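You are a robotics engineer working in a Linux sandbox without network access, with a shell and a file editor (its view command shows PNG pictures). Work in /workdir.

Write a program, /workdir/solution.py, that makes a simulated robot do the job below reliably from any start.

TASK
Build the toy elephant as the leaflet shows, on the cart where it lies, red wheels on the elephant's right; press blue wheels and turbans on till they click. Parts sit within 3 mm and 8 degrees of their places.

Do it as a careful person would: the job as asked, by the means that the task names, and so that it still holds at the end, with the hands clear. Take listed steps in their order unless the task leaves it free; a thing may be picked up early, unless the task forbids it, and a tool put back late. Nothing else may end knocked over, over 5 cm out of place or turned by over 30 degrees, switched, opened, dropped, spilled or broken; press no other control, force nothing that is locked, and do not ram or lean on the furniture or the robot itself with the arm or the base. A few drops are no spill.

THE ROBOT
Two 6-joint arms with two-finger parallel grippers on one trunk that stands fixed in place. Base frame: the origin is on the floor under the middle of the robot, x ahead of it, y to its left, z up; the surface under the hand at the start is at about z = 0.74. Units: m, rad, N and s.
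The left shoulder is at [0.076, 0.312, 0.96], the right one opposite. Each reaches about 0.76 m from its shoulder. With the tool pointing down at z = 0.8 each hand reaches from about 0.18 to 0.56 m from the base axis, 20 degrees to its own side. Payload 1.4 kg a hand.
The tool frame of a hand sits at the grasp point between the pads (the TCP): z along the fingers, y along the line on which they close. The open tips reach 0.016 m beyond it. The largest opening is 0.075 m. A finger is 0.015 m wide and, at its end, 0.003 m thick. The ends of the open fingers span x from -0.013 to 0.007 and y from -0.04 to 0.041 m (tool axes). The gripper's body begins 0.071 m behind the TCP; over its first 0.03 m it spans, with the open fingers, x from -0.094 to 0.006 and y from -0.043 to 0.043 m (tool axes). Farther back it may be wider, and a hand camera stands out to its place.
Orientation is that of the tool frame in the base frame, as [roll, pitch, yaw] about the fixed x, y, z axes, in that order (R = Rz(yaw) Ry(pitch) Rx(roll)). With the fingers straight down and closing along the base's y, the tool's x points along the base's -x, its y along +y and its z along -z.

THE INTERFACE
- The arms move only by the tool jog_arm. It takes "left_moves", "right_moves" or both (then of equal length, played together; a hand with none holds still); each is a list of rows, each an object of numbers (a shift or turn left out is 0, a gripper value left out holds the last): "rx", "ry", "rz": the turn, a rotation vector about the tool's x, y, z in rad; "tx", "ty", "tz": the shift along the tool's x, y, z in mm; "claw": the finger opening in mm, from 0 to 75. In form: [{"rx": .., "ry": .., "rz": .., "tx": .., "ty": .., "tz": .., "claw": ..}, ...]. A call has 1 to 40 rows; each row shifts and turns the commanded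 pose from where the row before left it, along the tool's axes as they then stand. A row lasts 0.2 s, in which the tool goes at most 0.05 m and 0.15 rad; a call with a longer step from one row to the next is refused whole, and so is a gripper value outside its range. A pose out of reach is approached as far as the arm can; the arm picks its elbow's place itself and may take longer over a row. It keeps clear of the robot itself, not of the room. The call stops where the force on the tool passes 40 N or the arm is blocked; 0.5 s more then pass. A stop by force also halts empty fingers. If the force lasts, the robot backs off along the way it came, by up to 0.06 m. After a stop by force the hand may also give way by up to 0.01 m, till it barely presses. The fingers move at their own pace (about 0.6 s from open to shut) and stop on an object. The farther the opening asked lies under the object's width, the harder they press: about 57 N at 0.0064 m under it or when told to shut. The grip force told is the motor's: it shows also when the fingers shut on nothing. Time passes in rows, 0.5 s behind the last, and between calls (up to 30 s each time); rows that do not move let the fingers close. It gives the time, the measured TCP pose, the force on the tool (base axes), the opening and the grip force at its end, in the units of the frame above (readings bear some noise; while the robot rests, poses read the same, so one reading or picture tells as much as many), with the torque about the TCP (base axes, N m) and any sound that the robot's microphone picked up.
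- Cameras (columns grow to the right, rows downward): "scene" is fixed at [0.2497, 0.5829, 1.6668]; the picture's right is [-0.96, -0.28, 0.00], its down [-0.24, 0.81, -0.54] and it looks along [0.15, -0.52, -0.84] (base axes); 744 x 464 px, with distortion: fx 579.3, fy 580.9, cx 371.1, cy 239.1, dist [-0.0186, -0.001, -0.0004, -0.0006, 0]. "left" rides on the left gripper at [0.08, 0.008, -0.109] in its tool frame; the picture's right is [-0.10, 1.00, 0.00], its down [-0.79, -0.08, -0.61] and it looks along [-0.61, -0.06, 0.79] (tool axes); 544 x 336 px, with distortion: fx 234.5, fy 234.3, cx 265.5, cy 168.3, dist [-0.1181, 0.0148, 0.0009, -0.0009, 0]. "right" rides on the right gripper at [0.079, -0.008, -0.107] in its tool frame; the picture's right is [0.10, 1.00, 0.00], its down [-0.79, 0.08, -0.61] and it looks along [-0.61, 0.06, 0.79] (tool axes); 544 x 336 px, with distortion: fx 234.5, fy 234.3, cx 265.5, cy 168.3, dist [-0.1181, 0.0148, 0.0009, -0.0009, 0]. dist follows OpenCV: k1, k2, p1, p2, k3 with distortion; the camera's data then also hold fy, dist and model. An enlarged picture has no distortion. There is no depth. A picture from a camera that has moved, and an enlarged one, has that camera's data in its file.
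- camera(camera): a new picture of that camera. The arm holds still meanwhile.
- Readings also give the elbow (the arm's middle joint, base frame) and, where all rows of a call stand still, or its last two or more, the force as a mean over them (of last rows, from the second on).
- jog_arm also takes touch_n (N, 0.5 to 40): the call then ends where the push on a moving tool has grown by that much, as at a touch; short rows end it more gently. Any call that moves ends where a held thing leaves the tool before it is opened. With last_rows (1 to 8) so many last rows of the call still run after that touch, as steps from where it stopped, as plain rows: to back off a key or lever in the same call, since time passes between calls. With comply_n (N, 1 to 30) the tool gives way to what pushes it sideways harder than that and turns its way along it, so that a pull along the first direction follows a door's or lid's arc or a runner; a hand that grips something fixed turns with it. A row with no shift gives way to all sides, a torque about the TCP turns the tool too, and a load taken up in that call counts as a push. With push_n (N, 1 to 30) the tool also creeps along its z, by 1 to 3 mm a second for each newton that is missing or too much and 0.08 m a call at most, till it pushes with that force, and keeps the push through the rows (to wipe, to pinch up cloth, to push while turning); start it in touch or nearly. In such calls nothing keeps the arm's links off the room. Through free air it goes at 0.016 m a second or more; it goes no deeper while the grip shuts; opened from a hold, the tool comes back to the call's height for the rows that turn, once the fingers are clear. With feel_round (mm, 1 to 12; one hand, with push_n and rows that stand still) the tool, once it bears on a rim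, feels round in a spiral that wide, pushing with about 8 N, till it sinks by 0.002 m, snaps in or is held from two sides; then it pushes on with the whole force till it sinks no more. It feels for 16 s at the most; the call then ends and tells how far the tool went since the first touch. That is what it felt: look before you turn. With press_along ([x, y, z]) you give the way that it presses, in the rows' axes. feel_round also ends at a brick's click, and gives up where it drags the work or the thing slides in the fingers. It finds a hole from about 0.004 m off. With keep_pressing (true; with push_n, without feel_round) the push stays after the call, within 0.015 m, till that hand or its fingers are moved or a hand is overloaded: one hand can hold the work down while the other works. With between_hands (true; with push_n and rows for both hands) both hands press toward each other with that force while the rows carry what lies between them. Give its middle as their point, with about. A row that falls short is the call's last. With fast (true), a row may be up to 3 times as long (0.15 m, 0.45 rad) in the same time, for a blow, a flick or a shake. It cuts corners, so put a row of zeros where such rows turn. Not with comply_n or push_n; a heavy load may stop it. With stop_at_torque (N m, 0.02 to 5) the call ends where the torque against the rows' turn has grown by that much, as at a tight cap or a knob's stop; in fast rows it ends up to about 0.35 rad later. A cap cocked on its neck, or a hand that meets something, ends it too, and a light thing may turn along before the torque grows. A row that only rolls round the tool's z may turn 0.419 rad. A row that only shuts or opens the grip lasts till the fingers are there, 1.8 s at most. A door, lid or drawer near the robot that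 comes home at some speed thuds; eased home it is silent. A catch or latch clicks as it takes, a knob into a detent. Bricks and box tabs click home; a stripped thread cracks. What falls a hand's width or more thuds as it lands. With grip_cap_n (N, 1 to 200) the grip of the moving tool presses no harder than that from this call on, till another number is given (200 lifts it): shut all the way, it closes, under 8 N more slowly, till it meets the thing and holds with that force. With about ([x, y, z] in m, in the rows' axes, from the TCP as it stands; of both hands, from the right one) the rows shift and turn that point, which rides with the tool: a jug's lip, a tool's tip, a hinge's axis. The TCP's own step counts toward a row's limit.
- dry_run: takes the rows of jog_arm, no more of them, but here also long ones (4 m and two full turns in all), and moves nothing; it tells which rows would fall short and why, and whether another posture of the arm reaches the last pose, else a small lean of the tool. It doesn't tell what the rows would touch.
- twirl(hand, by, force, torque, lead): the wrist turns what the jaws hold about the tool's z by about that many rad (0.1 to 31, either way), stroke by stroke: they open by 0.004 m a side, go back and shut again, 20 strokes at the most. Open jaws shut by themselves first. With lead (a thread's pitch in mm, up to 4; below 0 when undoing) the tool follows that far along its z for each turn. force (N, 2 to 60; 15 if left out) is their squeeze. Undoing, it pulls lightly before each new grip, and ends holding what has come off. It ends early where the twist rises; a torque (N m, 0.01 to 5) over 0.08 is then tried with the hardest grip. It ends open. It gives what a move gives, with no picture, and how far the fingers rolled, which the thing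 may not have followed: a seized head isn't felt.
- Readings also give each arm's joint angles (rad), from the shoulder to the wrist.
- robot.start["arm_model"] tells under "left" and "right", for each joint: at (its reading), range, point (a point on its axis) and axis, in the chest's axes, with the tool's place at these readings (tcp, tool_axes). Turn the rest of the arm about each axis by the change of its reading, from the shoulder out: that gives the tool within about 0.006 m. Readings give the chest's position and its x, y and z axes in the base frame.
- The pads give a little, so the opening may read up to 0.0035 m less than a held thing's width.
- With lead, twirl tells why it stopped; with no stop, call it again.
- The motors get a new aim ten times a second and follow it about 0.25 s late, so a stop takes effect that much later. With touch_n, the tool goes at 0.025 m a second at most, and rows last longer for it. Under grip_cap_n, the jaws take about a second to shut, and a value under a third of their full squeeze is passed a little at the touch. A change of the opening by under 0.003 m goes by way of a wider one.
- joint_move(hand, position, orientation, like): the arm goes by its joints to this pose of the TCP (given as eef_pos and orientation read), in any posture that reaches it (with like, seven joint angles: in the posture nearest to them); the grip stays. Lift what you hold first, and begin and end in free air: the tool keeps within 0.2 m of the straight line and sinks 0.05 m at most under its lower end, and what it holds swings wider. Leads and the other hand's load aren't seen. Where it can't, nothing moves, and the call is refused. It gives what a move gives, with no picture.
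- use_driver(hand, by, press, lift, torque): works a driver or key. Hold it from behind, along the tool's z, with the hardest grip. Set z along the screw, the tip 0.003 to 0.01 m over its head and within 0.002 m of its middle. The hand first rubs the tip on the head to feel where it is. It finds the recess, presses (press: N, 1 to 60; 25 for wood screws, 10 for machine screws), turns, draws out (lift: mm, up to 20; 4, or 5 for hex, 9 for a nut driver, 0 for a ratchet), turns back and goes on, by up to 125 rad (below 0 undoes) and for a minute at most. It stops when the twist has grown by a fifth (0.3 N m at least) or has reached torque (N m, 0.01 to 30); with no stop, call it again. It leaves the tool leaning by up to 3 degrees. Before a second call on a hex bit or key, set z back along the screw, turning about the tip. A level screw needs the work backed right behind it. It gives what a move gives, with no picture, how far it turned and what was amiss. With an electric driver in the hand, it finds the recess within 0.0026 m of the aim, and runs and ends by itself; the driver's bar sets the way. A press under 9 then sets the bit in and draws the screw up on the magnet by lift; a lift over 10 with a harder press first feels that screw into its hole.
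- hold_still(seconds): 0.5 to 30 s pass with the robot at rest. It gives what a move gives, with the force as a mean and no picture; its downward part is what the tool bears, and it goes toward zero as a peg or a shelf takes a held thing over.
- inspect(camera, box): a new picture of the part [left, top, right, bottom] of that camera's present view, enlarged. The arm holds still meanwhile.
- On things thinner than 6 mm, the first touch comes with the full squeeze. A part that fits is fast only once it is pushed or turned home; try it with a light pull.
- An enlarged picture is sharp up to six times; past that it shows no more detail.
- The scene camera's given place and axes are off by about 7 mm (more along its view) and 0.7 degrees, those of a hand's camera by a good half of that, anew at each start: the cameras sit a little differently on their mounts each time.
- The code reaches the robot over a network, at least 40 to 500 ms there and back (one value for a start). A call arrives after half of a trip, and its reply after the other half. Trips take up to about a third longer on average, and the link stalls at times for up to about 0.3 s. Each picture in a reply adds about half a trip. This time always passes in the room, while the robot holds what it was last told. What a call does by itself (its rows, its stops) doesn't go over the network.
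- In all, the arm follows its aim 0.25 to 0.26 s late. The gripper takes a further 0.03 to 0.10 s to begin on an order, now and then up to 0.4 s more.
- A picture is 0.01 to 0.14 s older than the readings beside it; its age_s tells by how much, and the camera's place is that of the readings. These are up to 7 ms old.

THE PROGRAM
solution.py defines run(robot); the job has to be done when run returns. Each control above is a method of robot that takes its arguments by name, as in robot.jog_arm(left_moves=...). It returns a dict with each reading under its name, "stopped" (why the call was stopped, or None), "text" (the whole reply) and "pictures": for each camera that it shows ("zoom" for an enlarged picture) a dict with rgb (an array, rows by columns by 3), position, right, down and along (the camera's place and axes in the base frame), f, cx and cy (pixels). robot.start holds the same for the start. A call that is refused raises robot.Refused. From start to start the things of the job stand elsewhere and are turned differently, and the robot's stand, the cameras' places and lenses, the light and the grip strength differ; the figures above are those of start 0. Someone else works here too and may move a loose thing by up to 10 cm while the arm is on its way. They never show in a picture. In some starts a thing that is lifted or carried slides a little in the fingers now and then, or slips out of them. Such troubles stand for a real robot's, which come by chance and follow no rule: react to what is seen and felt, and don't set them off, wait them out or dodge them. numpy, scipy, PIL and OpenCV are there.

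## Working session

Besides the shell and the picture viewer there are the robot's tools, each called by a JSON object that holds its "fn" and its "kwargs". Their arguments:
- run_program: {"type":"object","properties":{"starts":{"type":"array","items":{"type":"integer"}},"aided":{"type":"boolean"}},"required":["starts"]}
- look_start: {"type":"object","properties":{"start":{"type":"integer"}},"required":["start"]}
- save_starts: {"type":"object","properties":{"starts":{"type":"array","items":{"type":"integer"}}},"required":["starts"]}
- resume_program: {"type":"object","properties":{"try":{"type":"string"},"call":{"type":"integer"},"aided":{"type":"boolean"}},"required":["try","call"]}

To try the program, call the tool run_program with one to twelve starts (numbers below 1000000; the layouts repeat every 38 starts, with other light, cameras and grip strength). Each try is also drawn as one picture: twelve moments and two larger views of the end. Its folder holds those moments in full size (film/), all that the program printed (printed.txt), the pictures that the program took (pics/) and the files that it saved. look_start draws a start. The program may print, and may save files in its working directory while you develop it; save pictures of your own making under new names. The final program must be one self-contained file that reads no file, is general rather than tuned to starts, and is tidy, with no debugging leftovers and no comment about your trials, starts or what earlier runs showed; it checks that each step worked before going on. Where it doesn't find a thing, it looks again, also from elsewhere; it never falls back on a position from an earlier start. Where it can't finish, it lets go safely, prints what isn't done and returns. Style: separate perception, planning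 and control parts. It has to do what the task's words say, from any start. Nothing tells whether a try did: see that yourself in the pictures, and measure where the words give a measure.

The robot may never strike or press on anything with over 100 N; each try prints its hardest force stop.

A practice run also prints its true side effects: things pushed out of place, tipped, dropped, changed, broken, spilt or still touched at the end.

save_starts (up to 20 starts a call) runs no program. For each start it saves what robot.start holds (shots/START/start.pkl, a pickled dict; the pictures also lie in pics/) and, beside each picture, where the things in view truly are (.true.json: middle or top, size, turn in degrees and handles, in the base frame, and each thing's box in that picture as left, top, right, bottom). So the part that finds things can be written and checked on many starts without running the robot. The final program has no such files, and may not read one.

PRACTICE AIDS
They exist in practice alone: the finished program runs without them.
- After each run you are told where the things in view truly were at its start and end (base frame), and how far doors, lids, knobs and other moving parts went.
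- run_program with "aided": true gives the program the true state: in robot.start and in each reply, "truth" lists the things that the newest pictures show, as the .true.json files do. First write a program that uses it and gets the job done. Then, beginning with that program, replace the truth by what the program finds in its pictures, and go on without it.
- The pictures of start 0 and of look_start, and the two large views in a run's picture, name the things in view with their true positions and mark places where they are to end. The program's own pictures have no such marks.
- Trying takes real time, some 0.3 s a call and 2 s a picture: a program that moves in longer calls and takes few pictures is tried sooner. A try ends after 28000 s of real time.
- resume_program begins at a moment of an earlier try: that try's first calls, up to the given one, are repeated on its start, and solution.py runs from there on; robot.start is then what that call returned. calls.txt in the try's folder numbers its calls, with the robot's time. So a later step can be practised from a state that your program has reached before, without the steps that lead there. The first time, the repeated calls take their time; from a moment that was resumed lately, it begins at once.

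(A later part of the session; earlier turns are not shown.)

```bash
cd /workdir && cat src/a_geometry.py src/h_control.py src/i_lookout.py
```

```text
"""Builds the toy elephant on its cart with two arms.

Perception lays the edges of the kit's known shapes on the pictures and keeps one belief about the cameras, the
arms' errors and the parts. Planning picks grips, regrasps and paths that are in reach and clear. Control moves
the soft arms by that belief, and the builder checks each step of the leaflet before it takes the next.
"""
from collections import Counter
from contextlib import suppress
from functools import cache, cached_property, partial, reduce
from itertools import islice, pairwise, product

import cv2
import numpy as np
from scipy.sparse.csgraph import dijkstra
from scipy.spatial import ConvexHull, cKDTree
from scipy.spatial.transform import Rotation

# ======================================================================
# Geometry and kinematics (lengths in mm, angles in rad)
# ======================================================================

X, Y, Z = np.eye(3)
DEG = np.pi / 180
TABLE = 740.0
HANDS = ("left", "right")
SIDE = {"left": 1.0, "right": -1.0}


def unit(v):
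    v = np.asarray(v, float)
    return v / np.maximum(np.linalg.norm(v, axis=-1, keepdims=True), 1e-12)


def norm(v):
    return float(np.linalg.norm(v))


def wrap(angle):
    return (angle + np.pi) % (2 * np.pi) - np.pi


def rot(vector):
    return cv2.Rodrigues(np.asarray(vector, float))[0]


def rotvec(R):
    return Rotation.from_matrix(R).as_rotvec()


def pose(p=(0, 0, 0), R=None):
    T = np.eye(4)
    T[:3, 3] = p
    if R is not None:
        T[:3, :3] = R
    return T


def turn(vector, about=(0, 0, 0)):
    R = rot(vector)
    return pose(about - R @ np.asarray(about, float), R)


def inv(T):
    return pose(-T[:3, :3].T @ T[:3, 3], T[:3, :3].T)


def apply(T, points):
    return np.asarray(points, float) @ T[:3, :3].T + T[:3, 3]


def shifted(T, shift):
    return pose(shift) @ T


def nudged(T, step):
    """T moved by step[:3] and turned by step[3:] about its own origin, in the parent's axes."""
    return pose(T[:3, 3] + step[:3], rot(step[3:]) @ T[:3, :3])


def gap(A, B):
    """The step that nudges B onto A."""
    return np.r_[A[:3, 3] - B[:3, 3], rotvec(A[:3, :3] @ B[:3, :3].T)]


def apart(A, B):
    """About how far the points of a small part lie apart between two poses."""
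    return norm(gap(A, B) * np.repeat([1, 30], 3))


def tool_axes(along, camera_side):
    """Tool orientation with the fingers pointing `along` and the camera toward `camera_side`."""
    z = unit(along)
    x = unit(camera_side - z * (z @ camera_side))
    return np.column_stack([x, np.cross(z, x), z])


def pointing(along):
    """Some orientation whose z axis lies along this direction."""
    return tool_axes(along, X if abs(unit(along)[0]) < 0.9 else Z)


def rz(a):
    c, s = np.cos(a), np.sin(a)
    return np.array([[c, -s, 0], [s, c, 0], [0, 0, 1.0]])


def ry(a):
    c, s = np.cos(a), np.sin(a)
    return np.array([[c, 0, s], [0, 1.0, 0], [-s, 0, c]])


def rx(a):
    c, s = np.cos(a), np.sin(a)
    return np.array([[1.0, 0, 0], [0, c, -s], [0, s, c]])


class Kinematics:
    """Closed-form kinematics of one arm; six joint angles, as read without the idle third one."""

    LOW = np.array([-2.583, -1.535, 0.45, -1.535, 0.035, -2.059])
    HIGH = np.array([3.019, 2.059, 3.054, 1.535, 3.106, 2.059])
    RESERVE = np.array([0, 0, 0.14, 0, 0, 0])
    UPPER, FORE, FORE_BEND = 264.0, np.hypot(245, 60), np.arctan2(60, 245)
    WRIST, REACH, OFFSET = 74.0, 166.3, 44.0
    FLANGE = np.array([[0, 0, 1.0], [0, 1, 0], [-1, 0, 0]])

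    def __init__(self, hand):
        self.side = SIDE[hand]
        self.base = np.array([60.0, 300 * self.side, 960])

    def chain(self, q):
        """Tool pose, a point on each joint's axis, and the axes."""
        s = self.side
        R1 = rz(-s * q[0])
        shoulder = self.base + 20 * R1[:, 0]
        elbow = shoulder + self.UPPER * (R1 @ ry(q[1]))[:, 2]
        pitch = q[1] + q[2] - np.pi / 2
        fore = elbow + self.FORE * (R1 @ ry(pitch - self.FORE_BEND))[:, 0]
        R4 = R1 @ ry(pitch + q[3])
        wrist = fore + self.WRIST * R4[:, 0]
        R = R4 @ rz(s * (q[4] - np.pi / 2)) @ rx(-s * q[5]) @ self.FLANGE
        T = pose(wrist + self.REACH * R[:, 2] + self.OFFSET * R[:, 0], R)
        points = np.array([self.base, shoulder, elbow, fore, wrist, wrist])
        axes = np.array([-s * Z, R1[:, 1], R1[:, 1], R1[:, 1], s * R4[:, 2], -s * R[:, 2]])
        return T, points, axes

    def forward(self, q):
        return self.chain(q)[0]

    def jacobian(self, q):
        T, points, axes = self.chain(q)
        return np.vstack([np.cross(axes, T[:3, 3] - points).T, axes.T])

    def gravity(self, q):
        """The torque (N m) that the arm's own weight puts on each joint."""
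        T, points, axes = self.chain(q)
        centres = np.array([points[1:3].mean(0), points[2:4].mean(0), *(points[4] + np.outer((0, 35, 85), T[:3, 2]))])
        weights = np.outer((1.47, 0.98, 0.47, 0.4, 0.5), -9.81e-3 * Z)
        return np.array([axes[j] @ np.cross(centres - points[j], weights)[max(j - 1, 0):].sum(0) for j in range(6)])

    def inverse(self, T):
        """Joint angles for one tool pose or many; the arm comes out straight where a pose is too far."""
        s = self.side
        w = T[..., :3, 3] - self.REACH * T[..., :3, 2] - self.OFFSET * T[..., :3, 0] - self.base
        yaw = np.arctan2(w[..., 1], w[..., 0])
        cos, sin = np.cos(yaw)[..., None], np.sin(yaw)[..., None]
        ahead, aside = cos * T[..., 0, :3] + sin * T[..., 1, :3], cos * T[..., 1, :3] - sin * T[..., 0, :3]
        pitch = np.arctan2(-T[..., 2, 2], ahead[..., 2])
        swing = np.arcsin(np.clip(aside[..., 2], -1, 1))
        roll = np.arctan2(aside[..., 0], aside[..., 1])
        r = np.hypot(w[..., 0], w[..., 1]) - 20 - self.WRIST * np.cos(pitch)
        h = w[..., 2] + self.WRIST * np.sin(pitch)
        bend = np.arccos(np.clip((r * r + h * h - self.UPPER ** 2 - self.FORE ** 2) / (2 * self.UPPER * self.FORE), -1, 1))
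        shoulder = np.arctan2(r, h) - np.arctan2(self.FORE * np.sin(bend), self.UPPER + self.FORE * np.cos(bend))
        elbow = bend + self.FORE_BEND
        wrist = wrap(pitch - shoulder - elbow + np.pi / 2)
        return np.stack([-s * yaw, shoulder, elbow, wrist, np.pi / 2 + s * swing, -s * roll], -1)

    def margin(self, q):
        """How far the joints stay inside their ranges, with a reserve at the elbow: a stretched arm steers badly."""
        return np.minimum(q - self.LOW - self.RESERVE, self.HIGH - q).min(-1)

    def limited(self, q, margin):
        return np.clip(q, self.LOW + margin, self.HIGH - margin)

    def sweep(self, a, b, share=0.5):
        """How far the fastest point of the hand would go between two sets of joint angles, at its rate at this share."""
        motion = self.jacobian(a + share * (b - a)) @ (b - a)
        return norm(motion[:3]) + 140 * norm(motion[3:]) + 1e-6


# ======================================================================
# Control: the soft arms, moved by the belief
# ======================================================================

class Setback(Exception):
    """A step went wrong, and may be tried again."""


class Arm:
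    """Turns joint targets into rows. Rows only shift the motors' aim, so that aim is tracked here.

    The aim leads the joints by their friction and by what they give under a load, and the tool by a learnt offset.
    """

    STIFFNESS = np.array([80, 80, 80, 10, 10, 10]) * 1e3
    FRICTION, LOAD_FRICTION = np.array([0.15, 0.11, 0.15, 0.22, 0.26, 0.24]) * DEG, 0.027 * DEG
    REVERSAL, MOST_OFFSET = 0.25 * DEG, np.repeat([25, 4 * DEG], 3)

    def __init__(self, hand, reply):
        self.hand, self.kinematics = hand, hand.kinematics
        self.sense, self.give = np.zeros(6), np.zeros(6)
        self.read(reply)
        self.restart()

    def read(self, reply):
        self.q = self.latest = self.kinematics.inverse(tool_reading(reply, self.hand.name))
        self.urge = np.zeros(6)
        self.hand.read(self.q, self.sense, 1000 * reply[self.hand.name + "_gripper_width"])

    def restart(self):
        """Takes the aim from where the arm is."""
        self.aim, self.expected = self.kinematics.forward(self.q + self.give), self.q
        self.offset, self.lessons = np.zeros(6), 0

    def learn(self, gain, blocked=(0, 0, 0)):
        """Adds a share of the last move's miss to the offset, except along a direction that may be blocked."""
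        self.lessons += 1
        miss = gap(self.kinematics.forward(self.expected), self.kinematics.forward(self.q))
        miss[:3] -= np.multiply(blocked, miss[:3] @ blocked)
        self.offset = np.clip(self.offset + max(gain, 0.8 / self.lessons) * miss, -self.MOST_OFFSET, self.MOST_OFFSET)

    def give_under(self, q, force):
        """How far the joints give when the tool bears the held part and pushes with this force."""
        wrench, part = np.r_[force, 0.0, 0.0, 0.0], self.hand.held
        if part:
            lever = self.kinematics.forward(q)[:3, :3] @ apply(part.T, part.kind.centre)
            wrench += part.kind.weight * np.r_[Z, np.cross(lever, Z)]
        return wrench @ self.kinematics.jacobian(q) / self.STIFFNESS

    def rows(self, targets, force=(0, 0, 0)):
        """Rows through these joint targets, while the tool's push changes evenly to `force`.

        The robot rounds each row to 0.1 mm and 0.01 degrees.
        """
        if min(q[2] for q in targets) < min(self.kinematics.LOW[2], self.q[2] - 0.05):
            raise Setback("the arm would have to stretch too far")
        targets = self.kinematics.limited(np.array(targets), 0.005)
        gives = np.linspace(self.give, self.give_under(targets[-1], force), len(targets) + 1)
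        friction = self.FRICTION + self.LOAD_FRICTION * np.abs(self.kinematics.gravity(targets[-1]))
        rows = []
        for q, self.give in zip(targets, gives[1:]):
            self.sense, self.urge = np.clip([self.sense, self.urge] + (q - self.latest) / self.REVERSAL, -1, 1)
            self.expected = self.latest = q
            aim = self.kinematics.forward(self.kinematics.limited(q + friction * self.urge + self.give, 0.002))
            start, step = self.aim, gap(nudged(aim, self.offset), self.aim)
            count = int(max(norm(step[:3]) / 45, norm(step[3:]) / 0.14)) + 1
            for share in np.arange(1, count + 1) / count:
                local = inv(self.aim) @ nudged(start, share * step)
                shift, spin = local[:3, 3].round(1), (rotvec(local[:3, :3]) / DEG).round(2) * DEG
                self.aim = self.aim @ pose(shift, rot(spin))
                rows.append(dict(zip(("tx", "ty", "tz", "rx", "ry", "rz"), map(float, (*shift, *spin)))))
        return rows


class Drive:
    """Moves the hands to true poses, and listens for clicks."""

    def __init__(self, robot, world):
        self.robot, self.reply, self.clicks = robot, robot.start, 0
        self.arms = {hand: Arm(hand, robot.start) for hand in world.hands.values()}

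    def play(self, moves, **options):
        """Plays {hand: rows} together."""
        length = max(map(len, moves.values()))
        for first in range(0, length, 40):
            rows = {hand.name + "_moves": (rows + [{}] * (length - len(rows)))[first:first + 40]
                    for hand, rows in moves.items()}
            try:
                reply = self.reply = self.robot.jog_arm(**rows, **options)
            except self.robot.Refused as refusal:
                reply = dict(self.reply, heard=None, stopped=f"a move was refused ({refusal})")
            self.clicks += any(sound in str(reply.get("heard")) for sound in ("click", "snap"))
            for arm in self.arms.values():
                arm.read(reply)
            if reply["stopped"] or "out of reach" in reply["text"]:
                self.recover(moves, reply["stopped"])
                raise Setback(reply["stopped"] or "the arm fell short")

    def recover(self, moving, stopped):
        """Finds the aims again after rows were cut short. A stop ends the push of both arms."""
        for hand, arm in self.arms.items():
            if stopped:
                emptied = hand in moving and "left the tool" in stopped
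                arm.give = np.zeros(6) if emptied else arm.give_under(arm.q, 0 * Z)
            if stopped or hand in moving:
                arm.restart()

    def run(self, hand, path):
        """Runs along tool poses through free air."""
        arm = self.arms[hand]
        self.play({hand: arm.rows([hand.exact_joints(T) for T in path]) + [{}]})
        arm.learn(0.15)

    def slide(self, hand, start, end, pace=5):
        """Moves along a straight line, by `pace` in each row."""
        step = gap(end, start)
        shares = evenly(0, 1, pace / (norm(step[:3]) + 60 * norm(step[3:]) + 1e-6))[1:]
        self.play({hand: self.arms[hand].rows([hand.exact_joints(nudged(start, share * step)) for share in shares])})

    def settle(self, hand, T, tolerance, point=(0, 0, 7), loose=(0, 0, 0)):
        """Goes to a pose in free air till a point of the tool is within tolerance, or thrice that along `loose`.

        Every move scatters a little, so the tolerance grows from one try to the next.
        """
        arm = self.arms[hand]
        offset = arm.offset
        for attempt in range(10):
            miss = apply(T, point) - apply(hand.pose, point)
            if norm(miss) > (4 + 14 * 0.7 ** attempt if attempt else 80):
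                arm.offset = offset
                raise Setback("the hand doesn't get to its pose")
            close = norm(miss - np.multiply(loose, miss @ loose) * 2 / 3) < (1 + 0.2 * attempt) * tolerance
            if close and norm(gap(T, hand.pose)[3:]) < DEG:
                return
            self.slide(hand, hand.pose, T)
            arm.learn(0.3)

    def push(self, pushes, rows=3):
        """Holds each hand at a pose while it pushes with a force: {hand: (pose, force)}."""
        self.play({hand: self.arms[hand].rows([hand.exact_joints(T)] * rows, force) for hand, (T, force) in pushes.items()})

    def relax(self, *hands):
        """Lets the hands rest where they are, pushing on nothing."""
        rows = 2 + int(max(np.abs(self.arms[hand].give).max() for hand in hands) / 0.03)
        self.push({hand: (hand.pose, (0, 0, 0)) for hand in hands}, rows)

    def grip(self, hand, opening, force=200):
        self.play({hand: [{"claw": float(np.clip(opening, 0, 75))}, {}]}, grip_cap_n=force)


# ======================================================================
# Control: getting about, and looking
# ======================================================================

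class Mover:
    """Takes a hand along planned paths, and the other one out of its way."""

    def __init__(self, world, planner, drive):
        self.world, self.planner, self.drive = world, planner, drive

    def go(self, hand, T, opening=None):
        """Goes to a pose and an opening; was there a way?"""
        drive, opening = self.drive, hand.opening if opening is None else opening
        route = self.planner.route(hand, T, opening)
        if route is None:
            return False
        if route.leaving.any():
            drive.slide(hand, hand.pose, shifted(hand.pose, route.leaving))
        self.open(hand, route.opening)
        drive.run(hand, route.path)
        self.open(hand, opening)
        if route.arriving.any():
            drive.settle(hand, shifted(T, -route.arriving), 2)
            drive.slide(hand, shifted(T, -route.arriving), T)
        return True

    def open(self, hand, opening):
        if abs(opening - hand.opening) > 1 and not hand.held:
            self.drive.grip(hand, opening)

    def park(self, hand):
        rest = self.planner.rest_pose(hand)
        return not hand.engaged and (norm(gap(rest, hand.pose)[:3]) < 20 or self.go(hand, rest))

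    def make_room(self, hand, tools):
        if self.planner.nears_other(hand, tools, 75, 50):
            self.park(self.world.other(hand))

    def travel(self, hand, T, opening=None):
        if not self.go(hand, T, opening) and not (self.park(self.world.other(hand)) and self.go(hand, T, opening)):
            raise Setback("no clear path")


class Lookout:
    """Chooses and takes the pictures."""

    def __init__(self, world, planner, mover):
        self.world, self.planner, self.mover = world, planner, mover

    def close_ups(self, part, point=None, radius=None):
        """Enlarged pictures of a part from the cameras that see it, the best view first."""
        world = self.world
        point, radius = part.centre if point is None else point, radius or part.kind.radius + 18
        shares = {camera: world.in_sight(camera, part) for camera in world.cameras}
        cameras = sorted(shares, key=lambda camera: -shares[camera] / np.sqrt(norm(camera.pose[:3, 3] - point)))
        return [picture for camera in cameras if shares[camera] > 0.2 and (picture := camera.zoom(point, radius))]

    def view(self, hand, point, elevation, distance, **wishes):
        """Takes a hand to where its camera sees a point; did it get there?"""
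        T = self.planner.viewpoint(hand, point, elevation, distance, **wishes)
        return T is not None and self.mover.go(hand, T)

    def survey(self):
        """Finds the cart, the errors of the cameras and arms, and the parts."""
        world = self.world
        found = world.find_bench(world.scene.first)
        for hand in world.hands.values():
            self.mover.drive.run(hand, paced(hand, hand.joints(np.array([hand.pose, self.planner.rest_pose(hand)]))))
        if not found and not world.find_bench(world.scene.shoot()):
            raise Setback("the cart isn't to be seen")
        world.observe([world.scene.shoot(), world.scene.zoom(world.cart.centre, 110)])
        picture = world.scene.shoot()
        self.spot(picture, usual=True)
        placed = world.align([world.leaflet], picture)
        for hand in world.hands.values():
            for aside, distance in ((60, 400), (180, 330)):
                if self.view(hand, world.cart.centre + SIDE[hand.name] * aside * Y, 65, distance, bulk=WIDE):
                    picture = hand.camera.shoot()
                    world.observe([picture])
                    self.spot(picture, usual=True)
                    placed = placed or world.align([world.leaflet], picture)
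            world.align(hand.fingers, hand.camera.zoom(hand.pose[:3, 3], 25 + hand.opening / 3))
            self.mover.park(hand)

    def spot(self, picture, usual):
        """Looks in one picture for all the missing parts."""
        absent = set()
        for part in self.world.missing():
            if part.kind not in absent and not self.world.find(part, picture, part.kind.rests[:1 if usual else None]):
                absent.add(part.kind)

    def views(self, part, point=None, radius=None):
        """Yields pictures of a part: from where the cameras are, and then from one place after another."""
        world = self.world
        yield self.close_ups(part, point, radius)
        hands = [hand for hand in world.hands.values() if not (hand.held or hand.engaged)]
        edgewise = np.cross(part.pose[:3, 2], Z) * (part.kind in (AXLE, WHEEL))
        for skip, hand in product(range(2), sorted(hands, key=lambda hand: norm(hand.kinematics.base - part.centre))):
            if world.other(hand) in hands:
                self.mover.park(world.other(hand))
            if self.view(hand, part.centre, 45, 200 + part.kind.radius,
                         across=edgewise, skip=skip, bulk=part.kind.radius, part=part):
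                yield self.close_ups(part, point, radius) + [hand.camera.shoot()]

    def recall(self, part):
        """Looks for a missing part in its rack."""
        for T in self.world.free_racks(part.kind):
            part.put(T, ON_TABLE, self.world.bench)
            part.known = True
            part.known = any(self.world.follow(part, pictures, (SLIGHTLY, DISPLACED)) for pictures in islice(self.views(part), 2))
            if part.known:
                return

    def glimpses(self):
        """Yields wide pictures of the table from one place after another."""
        world = self.world
        yield world.scene.shoot()
        for hand in world.hands.values():
            for x, y in product((-110, 130), (60, 260)):
                self.mover.park(world.other(hand))
                if self.view(hand, apply(world.bench.pose, (x, SIDE[hand.name] * y, 20)), 70, 330, bulk=WIDE):
                    picture = hand.camera.shoot()
                    world.observe([picture])
                    yield picture

    def confirm(self, part):
        """Counts a part that was just found as missing again, unless a closer look bears it out."""
        closer = islice(self.views(part), 1, 3)
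        part.known = any(self.world.follow(part, pictures, (SLIGHTLY, DISPLACED), least=SURE) for pictures in closer)

    def hunt(self):
        """Looks with all cameras at once for the missing parts, which may lie on or against something."""
        world = self.world
        for holder in world.holders:
            point = apply(holder.pose, holder.points.mean(0) * (X + Y))
            for hand in world.hands.values() if world.missing() else ():
                self.view(hand, point + 40 * Z, 50, 300, across=Y, bulk=WIDE)
            for part in world.missing():
                any(world.find_anyhow(part, spot) for spot in islice(world.sightings(part.kind, point), 2))

    def search(self):
        """Looks for the missing parts in their racks, then on the table, and then anywhere."""
        world = self.world
        for hand in world.hands.values():
            self.mover.park(hand)
        for part in world.missing():
            self.recall(part)
        glimpses = self.glimpses()
        while (missing := world.missing()) and (picture := next(glimpses, None)):
            self.spot(picture, usual=False)
            for part in missing:
                if part.known:
                    self.confirm(part)
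        self.hunt()

    def refresh(self):
        """Makes sure that the spare parts still lie where they did, and finds those that don't."""
        world = self.world
        fit = world.fit([world.scene.shoot()])
        for part in world.spares():
            if fit.best_support(part) < SEEN and world.in_sight(world.scene, part) > 0.7:
                part.known = world.follow(part, self.close_ups(part), (ON_TABLE, 25 * ON_TABLE, DISPLACED))
        if world.missing():
            self.search()
```

```bash
cd /workdir && head -c 29000 src/g_plan.py
```

```text
# ======================================================================
# Planning: clearance, grips, regrasps, viewpoints and paths
# ======================================================================

JOINT_MARGIN, WIDE, AMPLE, TIGHT = 0.05, 150, 70, 10
ESCAPES = [Z, *(rz(angle) @ unit(X + rise * Z) for angle in np.arange(0, 360, 45) * DEG for rise in (1, 0))]
REGRASP_COST, CLEARING_COST, BLINDNESS_COST, ROLLING_COST = 3.0, 3.5, 1.5, 8.0
PAD_POINTS = ((0, 7, 0), (0, 10.5, 0.25), (0, 13, 0.75), (-6, 7, 0.3))
PAD_CORNERS = ((3.5, 13, 0.9), (-5, 13, 0.9))


def body_points(body):
    return np.vstack([apply(T, hull.samples) for shape, T in body for hull in shape])


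def body_gaps(body, points, reach):
    """Each point's distance from a body of hulls, or `reach` if it is farther."""
    gaps = np.full(len(points), float(reach))
    hulls = [(hull, T) for shape, T in body for hull in shape]
    centres = np.array([T[:3, :3] @ hull.centre + T[:3, 3] for hull, T in hulls])
    limits = (np.array([hull.radius for hull, _ in hulls]) + reach) ** 2 - dot(centres, centres)
    for (hull, T), near in zip(hulls, dot(points, points) - 2 * centres @ points.T < limits[:, None]):
        i = np.flatnonzero(near)
        if len(i):
            gaps[i] = np.minimum(gaps[i], hull.distance((points[i] - T[:3, 3]) @ T[:3, :3]) - hull.padding)
    return gaps


class Clutter:
    """What a hand has to keep clear of. Loose parts count apart, since they could be moved away.

    `helping` is the stance that the other hand will have meanwhile, if any, and `filled` the sites that will be.
    """

    def __init__(self, world, without=(), helping=None, filled=()):
        without = [kin for part in without for kin in world.family(part)]
        things = [thing for thing in world.things() if thing not in without]
        clouds = [apply(thing.pose, thing.points) for thing in things]
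        things, clouds = [*things, *filled], clouds + [apply(world.goal(site), site.kind.points) for site in filled]
        self.things, self.points = things, np.vstack(clouds)
        self.owners = np.repeat(np.arange(len(things)), [len(cloud) for cloud in clouds])
        self.loose = np.array([world.lies_loose(thing) for thing in things])[self.owners]
        self.to_bench, self.to_leaflet = inv(world.bench.pose), inv(world.leaflet.pose)
        self.busy = helping and helping.hand
        self.rival = helping and body_points(helping.hand.body(helping.tool, helping.opening))
        cells, self.cell_of = np.unique(np.round(self.points / 20) @ [1, 1e3, 1e6], return_index=True, return_inverse=True)[1:]
        self.cells = 20 * np.round(self.points[cells] / 20)

    def room(self, body, reach):
        """The body's distance from the table, the leaflet, the neighbours' things and the robot itself."""
        points = body_points(body)
        local = apply(self.to_bench, points)
        zones = [zone.distance(local).min() for zone in NEIGHBOURS]
        zones.append(LEAFLET_STAND.distance(apply(self.to_leaflet, points)).min() - LEAFLET_STAND.padding)
        if self.busy:
            zones.append(body_gaps(body, self.rival, reach + 25).min() - 25)
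        paddings = np.concatenate([np.full(len(hull.samples), hull.padding) for shape, _ in body for hull in shape])
        outer = np.concatenate([np.full(len(hull.samples), shape is not LINKS[0]) for shape, _ in body for hull in shape])
        both = np.vstack([points[outer], apply(body.misread, points[outer])])
        zones += [zone.distance(both[both[:, 0] < 220]).min(initial=reach) for zone in TRUNK]
        return min(reach, (local[:, 2] - paddings).min(), *zones)

    def near(self, body, reach):
        """Indices and distances of the points that may lie within reach of the body."""
        i = np.flatnonzero((body_gaps(body, self.cells, reach + 18) < reach + 18)[self.cell_of])
        return i, body_gaps(body, self.points[i], reach)

    def gap(self, body, reach):
        return self.near(body, reach)[1].min(initial=self.room(body, reach))

    def judge(self, body):
        """The cost of the body's nearness to things, and the loose parts that are in its way."""
        i, gaps = self.near(body, 6)
        blocking = np.unique(self.owners[i[self.loose[i] & (gaps < 2.5)]])
        least = gaps[~np.isin(self.owners[i], blocking)].min(initial=self.room(body, 6))
        return np.inf if least < 0.8 else 2 * (1 - least / 6) ** 2, {self.things[k] for k in blocking}


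class Grip:
    """The tool's pose in a part's frame, with the width that the fingers close on."""

    def __init__(self, T, width, cost=0.0):
        self.T, self.width, self.cost = T, width, cost

    def slip(self, part):
        """How far a held part has shifted from this grip."""
        return apart(part.kind.nearest(inv(self.T), part.T), part.T)


@cache
def grips(kind):
    """All ways to hold a kind of part, short of those that follow from its symmetry."""
    found = []
    for point, closing, width, cost in kind.pinches:
        on_axis = kind.round and not np.any(point[:2])
        angles = np.arange(0, 360, 5 if kind in (WHEEL, TURBAN) else 10) * DEG
        pads = PAD_POINTS + (PAD_CORNERS if kind is EARS and closing is not Y else ())
        for flip, angle, (x, z, weakness) in product((1,) if on_axis else (1, -1), angles, pads):
            T = pose(point, pointing(flip * closing) @ rz(angle) @ rx(np.pi / 2)) @ pose((-x, 0, -z))
            body = [(shape, T @ pose(side * (width / 2 + 1) * Y)) for side, shape in FINGERS.items()]
            if body_gaps([*body, (PALM, T)], kind.points, 2).min() > 0.5:
                found.append(Grip(T, width, cost + weakness))
    return found


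def strain(hand, tools):
    """The cost of holding the tool at each of these poses: near a joint's limit, with the arm stretched, or leaning."""
    q = hand.joints(tools)
    margin, stretch = hand.kinematics.margin(q), np.clip(65 * DEG - q[..., 2], 0, None)
    lean = np.arccos(np.clip(-tools[..., 2, 2], -1, 1))
    cost = 1.5 * np.clip(1 - margin / 0.3, 0, 1) ** 2 + 9 * stretch ** 2 + 0.8 * lean ** 2 + tools[..., 2, 1] ** 2
    return np.where((margin < JOINT_MARGIN) | (stretch > 25 * DEG), np.inf, cost)


class Stance:
    """A hand at a part's place. `lead_in` leads from there to where the hand waits with the part, and
    `lead_out` to where it waits without it; the fingers are `opening` apart on the way.
    The hand is `askew` if its fingers have to turn the part as they close."""

    def __init__(self, cost, hand=None, grip=None, tool=None, opening=0, lead_in=None, lead_out=None, blockers=()):
        self.cost, self.hand, self.grip, self.tool, self.opening = cost, hand, grip, tool, opening
        self.lead_in, self.lead_out, self.blockers, self.askew = lead_in, lead_out, blockers, False

    def tools(self):
        return [self.tool, shifted(self.tool, self.lead_in), shifted(self.tool, self.lead_out)]


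class Place:
    """A pose at which a part may be taken or left; a site of the toy if `site` is given."""

    def __init__(self, kind, T, clutter, site=None, toll=0.0):
        self.kind, self.clutter, self.site, self.toll, self.stances = kind, clutter, site, toll, {}
        self.T = T if site is None else T @ pose(-site.short * site.way)
        self.lead_in = 25 * Z if site is None else (site.short - site.depth - 12) * T[:3, :3] @ site.way
        self.variants, self.turns, self.extras = self.T @ kind.symmetries, np.eye(3), np.zeros(len(kind.symmetries))

    def let_yield(self):
        """Also allows grips that are turned about the pinch, since a flat part would turn to suit them."""
        if not self.kind.round:
            racked = self.kind is EARS and self.T[2, 2] > 0.9
            steps = [4 * Z + tilt * self.T[:3, 0] for tilt in (-3, 3)] if racked else [11 * Z]
            turns = [(0, Z), *product((-1, 1, -2, 2, -3, 3, -4, 4)[:8 if racked else 6], steps)]
            self.extras = np.repeat([1.5 * abs(count) for count, _ in turns], len(self.variants))
            self.turns = np.repeat([rot(count * step * DEG) for count, step in turns], len(self.variants), 0)
            self.variants = np.tile(self.variants, (len(turns), 1, 1))
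        return self

    def options(self, hand, held):
        """For each of these grips' poses and each variant of the part's pose: the tool's pose and its least cost."""
        pinches = self.variants @ held[:, None] @ pose(7 * Z)
        pinches[..., :3, :3] = self.turns @ pinches[..., :3, :3]
        tools = pinches @ pose(-7 * Z)
        costs = np.full(tools.shape[:2], np.inf)
        heights = self.clutter.to_bench[2] @ tools
        above = (heights[..., :3] @ HAND_EXTREMES.T).min(-1) + heights[..., 3] > 0.8
        if hand is not self.clutter.busy:
            costs[above] = np.maximum(strain(hand, tools[above]), strain(hand, shifted(tools[above], self.lead_in)))
        return tools, costs + self.extras + self.toll

    def stance(self, hand, grip):
        if (hand, grip) in self.stances:
            return self.stances[hand, grip]
        (tools,), (costs,) = self.options(hand, grip.T[None])
        best, fruitless = Stance(np.inf), 0
        for i in np.argsort(costs):
            if costs[i] + 0.15 * (1 + fruitless) >= best.cost:
                break
            stance = self.examine(hand, grip, tools[i], costs[i], best.cost)
            stance.askew = self.extras[i] > 0
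            best, fruitless = (stance, 0) if stance.cost < best.cost else (best, fruitless + 1)
        self.stances[hand, grip] = best
        return best

    def hardship(self, hands):
        """The cost of the easiest stance here, if no loose part were in the way."""
        ways, least = grips(self.kind), np.inf
        held = np.array([grip.T for grip in ways])
        holds = [(cost, hand, grip) for hand in hands for cost, grip in zip(self.options(hand, held)[1].min(1), ways)]
        for cost, hand, grip in sorted(holds, key=lambda hold: hold[0]):
            if cost + 0.3 >= least:
                break
            stance = self.stance(hand, grip)
            least = min(least, stance.cost - CLEARING_COST * len(stance.blockers))
        return least

    def examine(self, hand, grip, tool, least, most=np.inf):
        """The best stance with the tool at this pose, if it can cost less than `most`."""
        best = Stance(np.inf)
        shut = [self.clutter.judge(hand.body(tool, grip.width - 1))]
        if shut[0][0] + least >= most:
            return best
        shut += [self.clutter.judge(hand.body(shifted(tool, share * self.lead_in), grip.width - 1)) for share in (0.4, 1)]
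        least += BLINDNESS_COST * (self.clutter.gap(Body([(SIGHT, tool)]), 1) <= 0)
        for spare, narrowness in ((18, 0), (32, 0.1), (10, 0.2), (5, 0.4)):
            opening, cost = min(grip.width + spare, 75), least + narrowness * (1 if self.site else 3)
            if cost >= min(most, best.cost):
                break
            nearness, blockers = self.clutter.judge(hand.body(tool, opening))
            if cost + nearness + CLEARING_COST * len(blockers) >= min(most, best.cost):
                continue
            upward = unit(Z - tool[:3, 1] * tool[2, 1] - 0.01 * tool[:3, 2])
            for way in (upward, -tool[:3, 2]):
                lead_out = self.way_out(hand, tool, opening, way)
                if lead_out is None:
                    continue
                passed = shut + [self.clutter.judge(hand.body(shifted(tool, share * lead_out), opening)) for share in (0.4, 1)]
                crowd = blockers.union(*(others for _, others in passed))
                total = cost + max(nearness, *(c for c, _ in passed)) + CLEARING_COST * len(crowd)
                if total < best.cost:
                    best = Stance(total, hand, grip, tool, opening, self.lead_in, lead_out, crowd)
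                if total < cost + nearness + 0.3:
                    break
        return best

    def intruders(self):
        """The loose parts that lie in the way of the part itself as it goes in."""
        poses = [shifted(self.T, share * self.lead_in) for share in evenly(-0.2, 1, 15 / norm(self.lead_in))]
        poses += [shifted(poses[-1], height * Z) for height in (20, 40)]
        return set().union(*(self.clutter.judge(Body([(self.kind.hulls, T)]))[1] for T in poses))

    def way_out(self, hand, tool, opening, way):
        """The shift along this way that takes the open hand clear of the part, or None."""
        own = apply(self.T, self.kind.points)
        length = np.clip(((own - apply(tool, 16 * Z)) @ way).max() + 14, 25, 60)
        for _ in range(3):
            if hand.margin(shifted(tool, length * way)) > 0.02:
                clear = all(body_gaps(hand.body(shifted(tool, d * way), opening)[:3], own, 2).min() > 1
                            for d in evenly(0, length, 12))
                return length * way if clear else None
            length -= 4
        return None


class Transfer:
    """The next carry of a part: how to take it, and how and where to leave it."""

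    def __init__(self, part, cost, take, leave, place):
        self.part, self.cost, self.take, self.leave, self.place = part, cost, take, leave, place
        self.blockers = [*take.blockers, *leave.blockers]


class Route:
    """A hand's way to a goal: the straight shift `leaving`, a `path` of tool poses with the fingers `opening` apart,
    and the straight shift `arriving`."""

    def __init__(self, leaving, path, opening, arriving):
        self.leaving, self.path, self.opening, self.arriving = leaving, path, opening, arriving


def paced(hand, corners, room=lambda q: AMPLE):
    """Tool poses, one for each row, along a way through these joint angles. The arm strays the more the faster it
    goes, so they lie closer together at the corners, where the elbow turns far, and where there is little room."""
    path = []
    for a, b in pairwise(corners):
        share = 0.0
        while share < 1:
            length = max(hand.kinematics.sweep(a, b, share), 300 * abs(b[2] - a[2]))
            limits = 6 + 0.5 * share * length, 5 + 0.3 * (1 - share) * length, 4 + 0.5 * max(room(a + share * (b - a)), 0)
            share = min(share + min(limits) / length, 1)
            path.append(hand.tool_at(a + share * (b - a)))
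    return path


class Passage:
    """A way through free air between two poses. It keeps `room` from everything, and less only near its ends."""

    def __init__(self, hand, opening, clutter, poses, room):
        self.hand, self.opening, self.clutter, self.room = hand, opening, clutter, room
        self.sweep, self.ends = hand.kinematics.sweep, [hand.joints(T) for T in poses]
        self.end_rooms = [self.clearance(q) - 1 for q in self.ends]

    def clearance(self, q, reach=35):
        return self.clutter.gap(self.hand.body(self.hand.tool_at(q), self.opening, laden=True), reach)

    def needed(self, q):
        return min(self.room, *(room + self.room * max(self.sweep(q, end) - 20, 0) / 80
                                for end, room in zip(self.ends, self.end_rooms)))

    def passable(self, a, b):
        share = 0.0
        while share < 1:
            q = a + share * (b - a)
            room = self.clearance(q)
            if room < self.needed(q):
                return False
            share += max(0.8 * room, 5) / self.sweep(a, b, share)
        return True

    def corners(self, retreat):
        """The joint angles to pass from end to end, or None if there is no way, not even by the pose `retreat`."""
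        hand, kinematics = self.hand, self.hand.kinematics
        if self.passable(*self.ends):
            return self.ends
        detours = [shifted(hand.tool_at(q), shift) for q in np.linspace(*self.ends, 3)
                   for shift in product((0, -90, 50), (0, 90, -90), (25, 60, 110, 170, 240))]
        nodes = kinematics.limited(hand.joints(np.array([retreat, *detours])), JOINT_MARGIN + 2.5 * kinematics.RESERVE)
        nodes = self.ends + [q for q in nodes if self.clearance(q) >= self.needed(q)]
        lengths, checked = np.array([[self.sweep(a, b) + 10 if i < j else 0 for j, b in enumerate(nodes)]
                                     for i, a in enumerate(nodes)]), set()
        while True:
            onward, route = dijkstra(lengths, directed=False, indices=1, return_predecessors=True)[1], [0]
            if onward[0] < 0:
                return None
            while route[-1] != 1:
                route.append(onward[route[-1]])
            for i, j in pairwise(route):
                if (i, j) not in checked and not self.passable(nodes[i], nodes[j]):
                    lengths[i, j] = lengths[j, i] = 0
                    break
                checked.add((i, j))
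            else:
                return [nodes[i] for i in route]


class Planner:
    def __init__(self, world):
        self.world = world

    def free_room(self, clutter, height):
        """A map of the spare area in cells of 4 mm: the distance from all things and from the lanes to the axles."""
        x, y = np.meshgrid(*(np.arange(low, high + 1, 4) for low, high in SPARE_AREA.T))
        free = np.pad(np.ones(np.subtract(x.shape, 2), np.uint8), 1)
        cells = np.round((apply(clutter.to_bench, clutter.points)[:, :2] - SPARE_AREA[0]) / 4).astype(int)
        free[tuple(np.clip(cells[:, ::-1], 0, np.subtract(x.shape, 1)).T)] = 0
        floor = apply(clutter.to_leaflet @ self.world.bench.pose, np.c_[x.ravel(), y.ravel(), np.ones(x.size)])
        free[LEAFLET_STAND.distance(floor).reshape(x.shape) < 15] = 0
        if not all(self.world.part_at(site) for site in SITES if site.kind is WHEEL):
            free[(np.abs(x) < 135) & (np.abs(y - 20) < 120 + height)] = 0
        return 4 * cv2.distanceTransform(free, cv2.DIST_L2, 5)

    def spare_places(self, part, clutter, rests, least=0):
        """Free places on the table, `least` or more from the part: near it, near either arm, and where both reach."""
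        bench, kind, places = self.world.bench.pose, part.kind, []
        grid = np.array(list(product(*(np.arange(low, high, 14) for low, high in SPARE_AREA.T), [0])), float)
        spots = apply(bench, grid)
        away = [np.abs(np.linalg.norm(spots[:, :2] - hand.kinematics.base[:2], axis=1) - 340)
                for hand in self.world.hands.values()]
        near = np.linalg.norm((spots - part.centre)[:, :2], axis=1)
        aims = np.array([*away, np.max(away, 0), np.max(away, 0) + 0.5 * near, np.min(away, 0) + near])
        aims += 3 * np.clip(270 - spots[:, 0], 0, None)
        for rest, period in rests:
            points = apply(rest, kind.points)
            height, footprint = points[:, 2].max(), 8 * np.unique(np.round(points[:, :2] / 8), axis=0)
            free, toll = self.free_room(clutter, height), ROLLING_COST * (kind.round and abs(rest[2, 2]) < 0.1)
            for yaw in np.arange(0, period - 0.01, 30 * DEG):
                room = lookup(free, (grid[:, None, :2] + footprint @ rz(yaw)[:2, :2].T - SPARE_AREA[0]) / 4).min(1)
                cramped = np.where((room > 14) & (near >= least), np.clip(35 + 0.4 * height - room, 0, None), np.inf)
                chosen = np.unique(np.argmin(aims + 5 * cramped, 1))
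                places += [Place(kind, pose(spots[i], rz(yaw)) @ rest, clutter, toll=toll)
                           for i in chosen if np.isfinite(cramped[i])]
        return places

    def next_carry(self, site, backing, shun=()):
        """The next carry toward filling a site: of a part that belongs there, or of one that has to go first."""
        world, kind, goal = self.world, site.kind, self.world.goal(site)
        spare = [part for part in world.spares() if part.kind is kind]
        awry = [part for part in spare if norm(part.centre - apply(goal, kind.centre)) < kind.radius]
        blockers = [*Place(kind, goal, Clutter(world, awry), site).intruders(), *(backing.blockers if backing else ())]
        clearing = self.first_of([self.clearing(part, backing) for part in blockers or self.endangered(site)])
        if clearing or blockers:
            return clearing
        return self.first_of([self.transfer(part, site, shun, backing if site.clicks else None) for part in awry or spare])

    def first_of(self, options):
        """The cheapest of these carries, or one that clears the way for it; or None."""
        for _ in range(4):
            best = min(filter(None, options), key=lambda transfer: transfer.cost, default=None)
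            if best is None or not best.blockers:
                return best
            options = [self.clearing(part, best.take, best.leave) for part in best.blockers]
        return None

    def endangered(self, site):
        """The loose parts that would be much harder to take once a site is filled."""
        world, middle = self.world, apply(self.world.goal(site), site.kind.centre)

        def hardship(part, *filled):
            return Place(part.kind, part.pose, Clutter(world, [part], filled=filled)).hardship(world.hands.values())

        near = [part for part in filter(world.lies_loose, world.things())
                if part.kind is not site.kind and norm((part.centre - middle)[:2]) < site.kind.radius + 110]
        return [part for part in near if (later := hardship(part, site)) > 1.2 and later > hardship(part) + 0.5]

    def amend(self, transfer):
        """The stance at a carry's end for the part as it sits in the hand, or None."""
        part, planned, place = transfer.part, transfer.leave, transfer.place
        hand, grip = planned.hand, Grip(inv(part.T), planned.grip.width)
        tool = part.kind.nearest(place.T, planned.tool @ part.T) @ grip.T
        if apart(tool, planned.tool) < 2.5:
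            return Stance(planned.cost, hand, grip, tool, planned.opening, planned.lead_in, planned.lead_out)
        stance = place.stance(hand, grip)
        return stance if stance.hand and not stance.blockers else None

    def refuge(self, hand, width):
        """A carry that sets the part in a hand down somewhere free, or None."""
        world, part = self.world, hand.held
        clutter, grip = Clutter(world, [part]), Grip(inv(part.T), width)
        usual, *others = part.kind.rests
        choices = (self.racks(part, clutter), self.spare_places(part, clutter, [usual]), self.spare_places(part, clutter, others))
        rated = [(place.options(hand, grip.T[None])[1].min() + rank, place)
                 for rank, places in enumerate(choices) for place in places if not place.toll]
        for cost, place in sorted(rated, key=lambda item: item[0])[:40]:
            stance = place.stance(hand, grip)
            if stance.cost < cost + 2.5:
                return Transfer(part, stance.cost, stance, stance, place)
        return None

    def racks(self, part, clutter):
        return [Place(part.kind, self.world.bench.pose @ T, clutter) for T in self.world.free_racks(part.kind)]

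    def transfer(self, part, site, shun=(), helping=None):
        """The first carry of the cheapest way to bring a part to a site, or None."""
        world, kind, clutter = self.world, part.kind, Clutter(self.world, [part])
        ends = [Place(kind, part.pose, clutter).let_yield(), Place(kind, world.goal(site), Clutter(world, [part], helping), site)]
        if apart(kind.nearest(world.goal(site), part.pose), part.pose) < site.depth + 5:
            ends[0].lead_in = ends[1].lead_in
        racks, best = self.racks(part, clutter), self.cheapest(part, ends, shun)
        if kind is EARS:
            racks += [Place(kind, world.cart.pose @ T, clutter) for T in EARS_ON_DECK]
        for rests, bearable in ((kind.rests[:1], 1.5 + REGRASP_COST), (kind.rests, 30)):
            if best is None or best.cost - CLEARING_COST * len(best.blockers) > bearable:
                best = self.cheapest(part, ends + racks + self.spare_places(part, clutter, rests), shun) or best
        return best

    def clearing(self, part, *stances):
        """A carry that takes a part out of the way, also of these stances; or None."""
        clutter = Clutter(self.world, [part])
        bodies = [stance.hand.body(T, stance.opening) for stance in filter(None, stances) for T in stance.tools()]
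        spares = [place for place in self.spare_places(part, clutter, [part.kind.rest_like(part.pose)], 60)
                  if all(body_gaps(body, apply(place.T, part.points), 10).min() >= 10 for body in bodies)]
        here = Place(part.kind, part.pose, clutter).let_yield()
        return self.cheapest(part, [here, *spares], (), len(spares)) if spares else None

    def cheapest(self, part, places, shun, goals=1):
        """A lazy shortest path of carries from the first place to one of the next `goals` places."""
        hands, ways = list(self.world.hands.values()), grips(part.kind)
        holds = list(product(hands, ways))
        held = np.array([grip.T for grip in ways])
        costs = np.array([np.concatenate([place.options(hand, held)[1].min(1) for hand in hands]) for place in places])
        tolls = np.array([REGRASP_COST + grip.cost + sum(
            hand is stance.hand and apart(grip.T, stance.grip.T) < 12 for stance in shun)
            for hand, grip in holds])
        best, slack = None, 0.2
        for _ in range(2000):
            chain, total = self.shortest(costs, tolls, goals)
            if chain is None or (best and best.cost + REGRASP_COST < total + slack):
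                break
            stances = [places[place].stance(*holds[hold]) for place, hold in chain]
            for stance, link in zip(stances, chain):
                total, costs[link] = total + stance.cost - costs[link], stance.cost
            if total - REGRASP_COST < (best.cost if best else np.inf):
                best = Transfer(part, total - REGRASP_COST, stances[0], stances[1], places[chain[1][0]])
            slack += 0.02 if best else 0
        return best

    @staticmethod
    def shortest(costs, tolls, goals):
        """The (place, hold) pairs along the cheapest chain of up to four carries, and its cost."""
        reached, chains = np.r_[0, np.full(len(costs) - 1, np.inf)], {0: []}
        fresh = np.array([0])
        for _ in range(4):
            taking = reached[fresh, None] + costs[fresh]
            leaving = taking.min(0) + tolls + costs
            sources, holds, totals = fresh[taking.argmin(0)], leaving.argmin(1), leaving.min(1)
            fresh = np.flatnonzero(totals < reached)
            chains.update({i: chains[sources[holds[i]]] + [(sources[holds[i]], holds[i]), (i, holds[i])] for i in fresh})
            reached = np.minimum(reached, totals)
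            if not len(fresh) or reached[1:1 + goals].min() < reached[fresh].min() + REGRASP_COST:
                break
        goal = 1 + int(reached[1:1 + goals].argmin())
        return chains.get(goal), reached[goal]

    def backing(self, site):
        """A stance with the left hand's shut fingertips on the middle of the red wheel of an axle that is home."""
        hand, T, best = self.world.hands["left"], self.world.goal(site), Stance(np.inf)
        clutter = Clutter(self.world, [self.world.part_at(site)])
        fingers = np.vstack([hull.corners for shape in FINGERS.values() for hull in shape[:1]])
        touches = []
        for slant, roll in product(np.array([32, 40, 48]) * DEG, np.arange(0, 360, 15) * DEG):
            R = ry(np.pi / 2 - slant) @ rz(roll)
            corners = fingers @ R.T
            if fingers[corners[:, 2].argmax(), 2] > 13:
                touches.append(pose(-6.5 * Z - corners[corners[:, 2] > corners[:, 2].max() - 0.3].mean(0), R))
        tools = ((T @ AXLE.symmetries) @ np.array(touches)[:, None]).reshape(-1, 4, 4)
        costs = strain(hand, tools) + 3 * np.abs(tools[:, :3, 0] @ T[:3, 2])
        lead = -(site.short + 12) * T[:3, 2]
        for i in np.argsort(costs)[:150]:
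            if costs[i] < best.cost:
                verdicts = [clutter.judge(hand.body(shifted(tools[i], shift), 0)) for shift in (0 * lead, lead)]
                blockers = verdicts[0][1] | verdicts[1][1]
                cost = costs[i] + verdicts[0][0] + verdicts[1][0] + CLEARING_COST * len(blockers)
                if cost < best.cost:
                    best = Stance(cost, hand, Grip(inv(T) @ tools[i], 0), tools[i], 0, lead, lead, blockers)
        return best if best.hand else None

    def outlooks(self, hand, point, elevation, distance, across, bulk, part):
        """The tool poses in reach from which the hand's camera would see a point, the best first."""
        world, other, tools, costs = self.world, self.world.other(hand), [], []
        frames = [*world.things(), *world.screens, other, *other.fingers, *other.links]
        screens = [(frame.shape, frame.pose) for frame in frames]
        aims = np.array(list(product(np.arange(0, 360, 45), (-21, -8, 6), (0, -25, 25))))
        turns = np.array([pose(R=rz(roll) @ rx(nod) @ ry(pan)) for roll, nod, pan in aims * DEG]) @ inv(hand.camera.T)
        squints = np.abs(aims[:, 1] + (21 if bulk < WIDE else 8))
```

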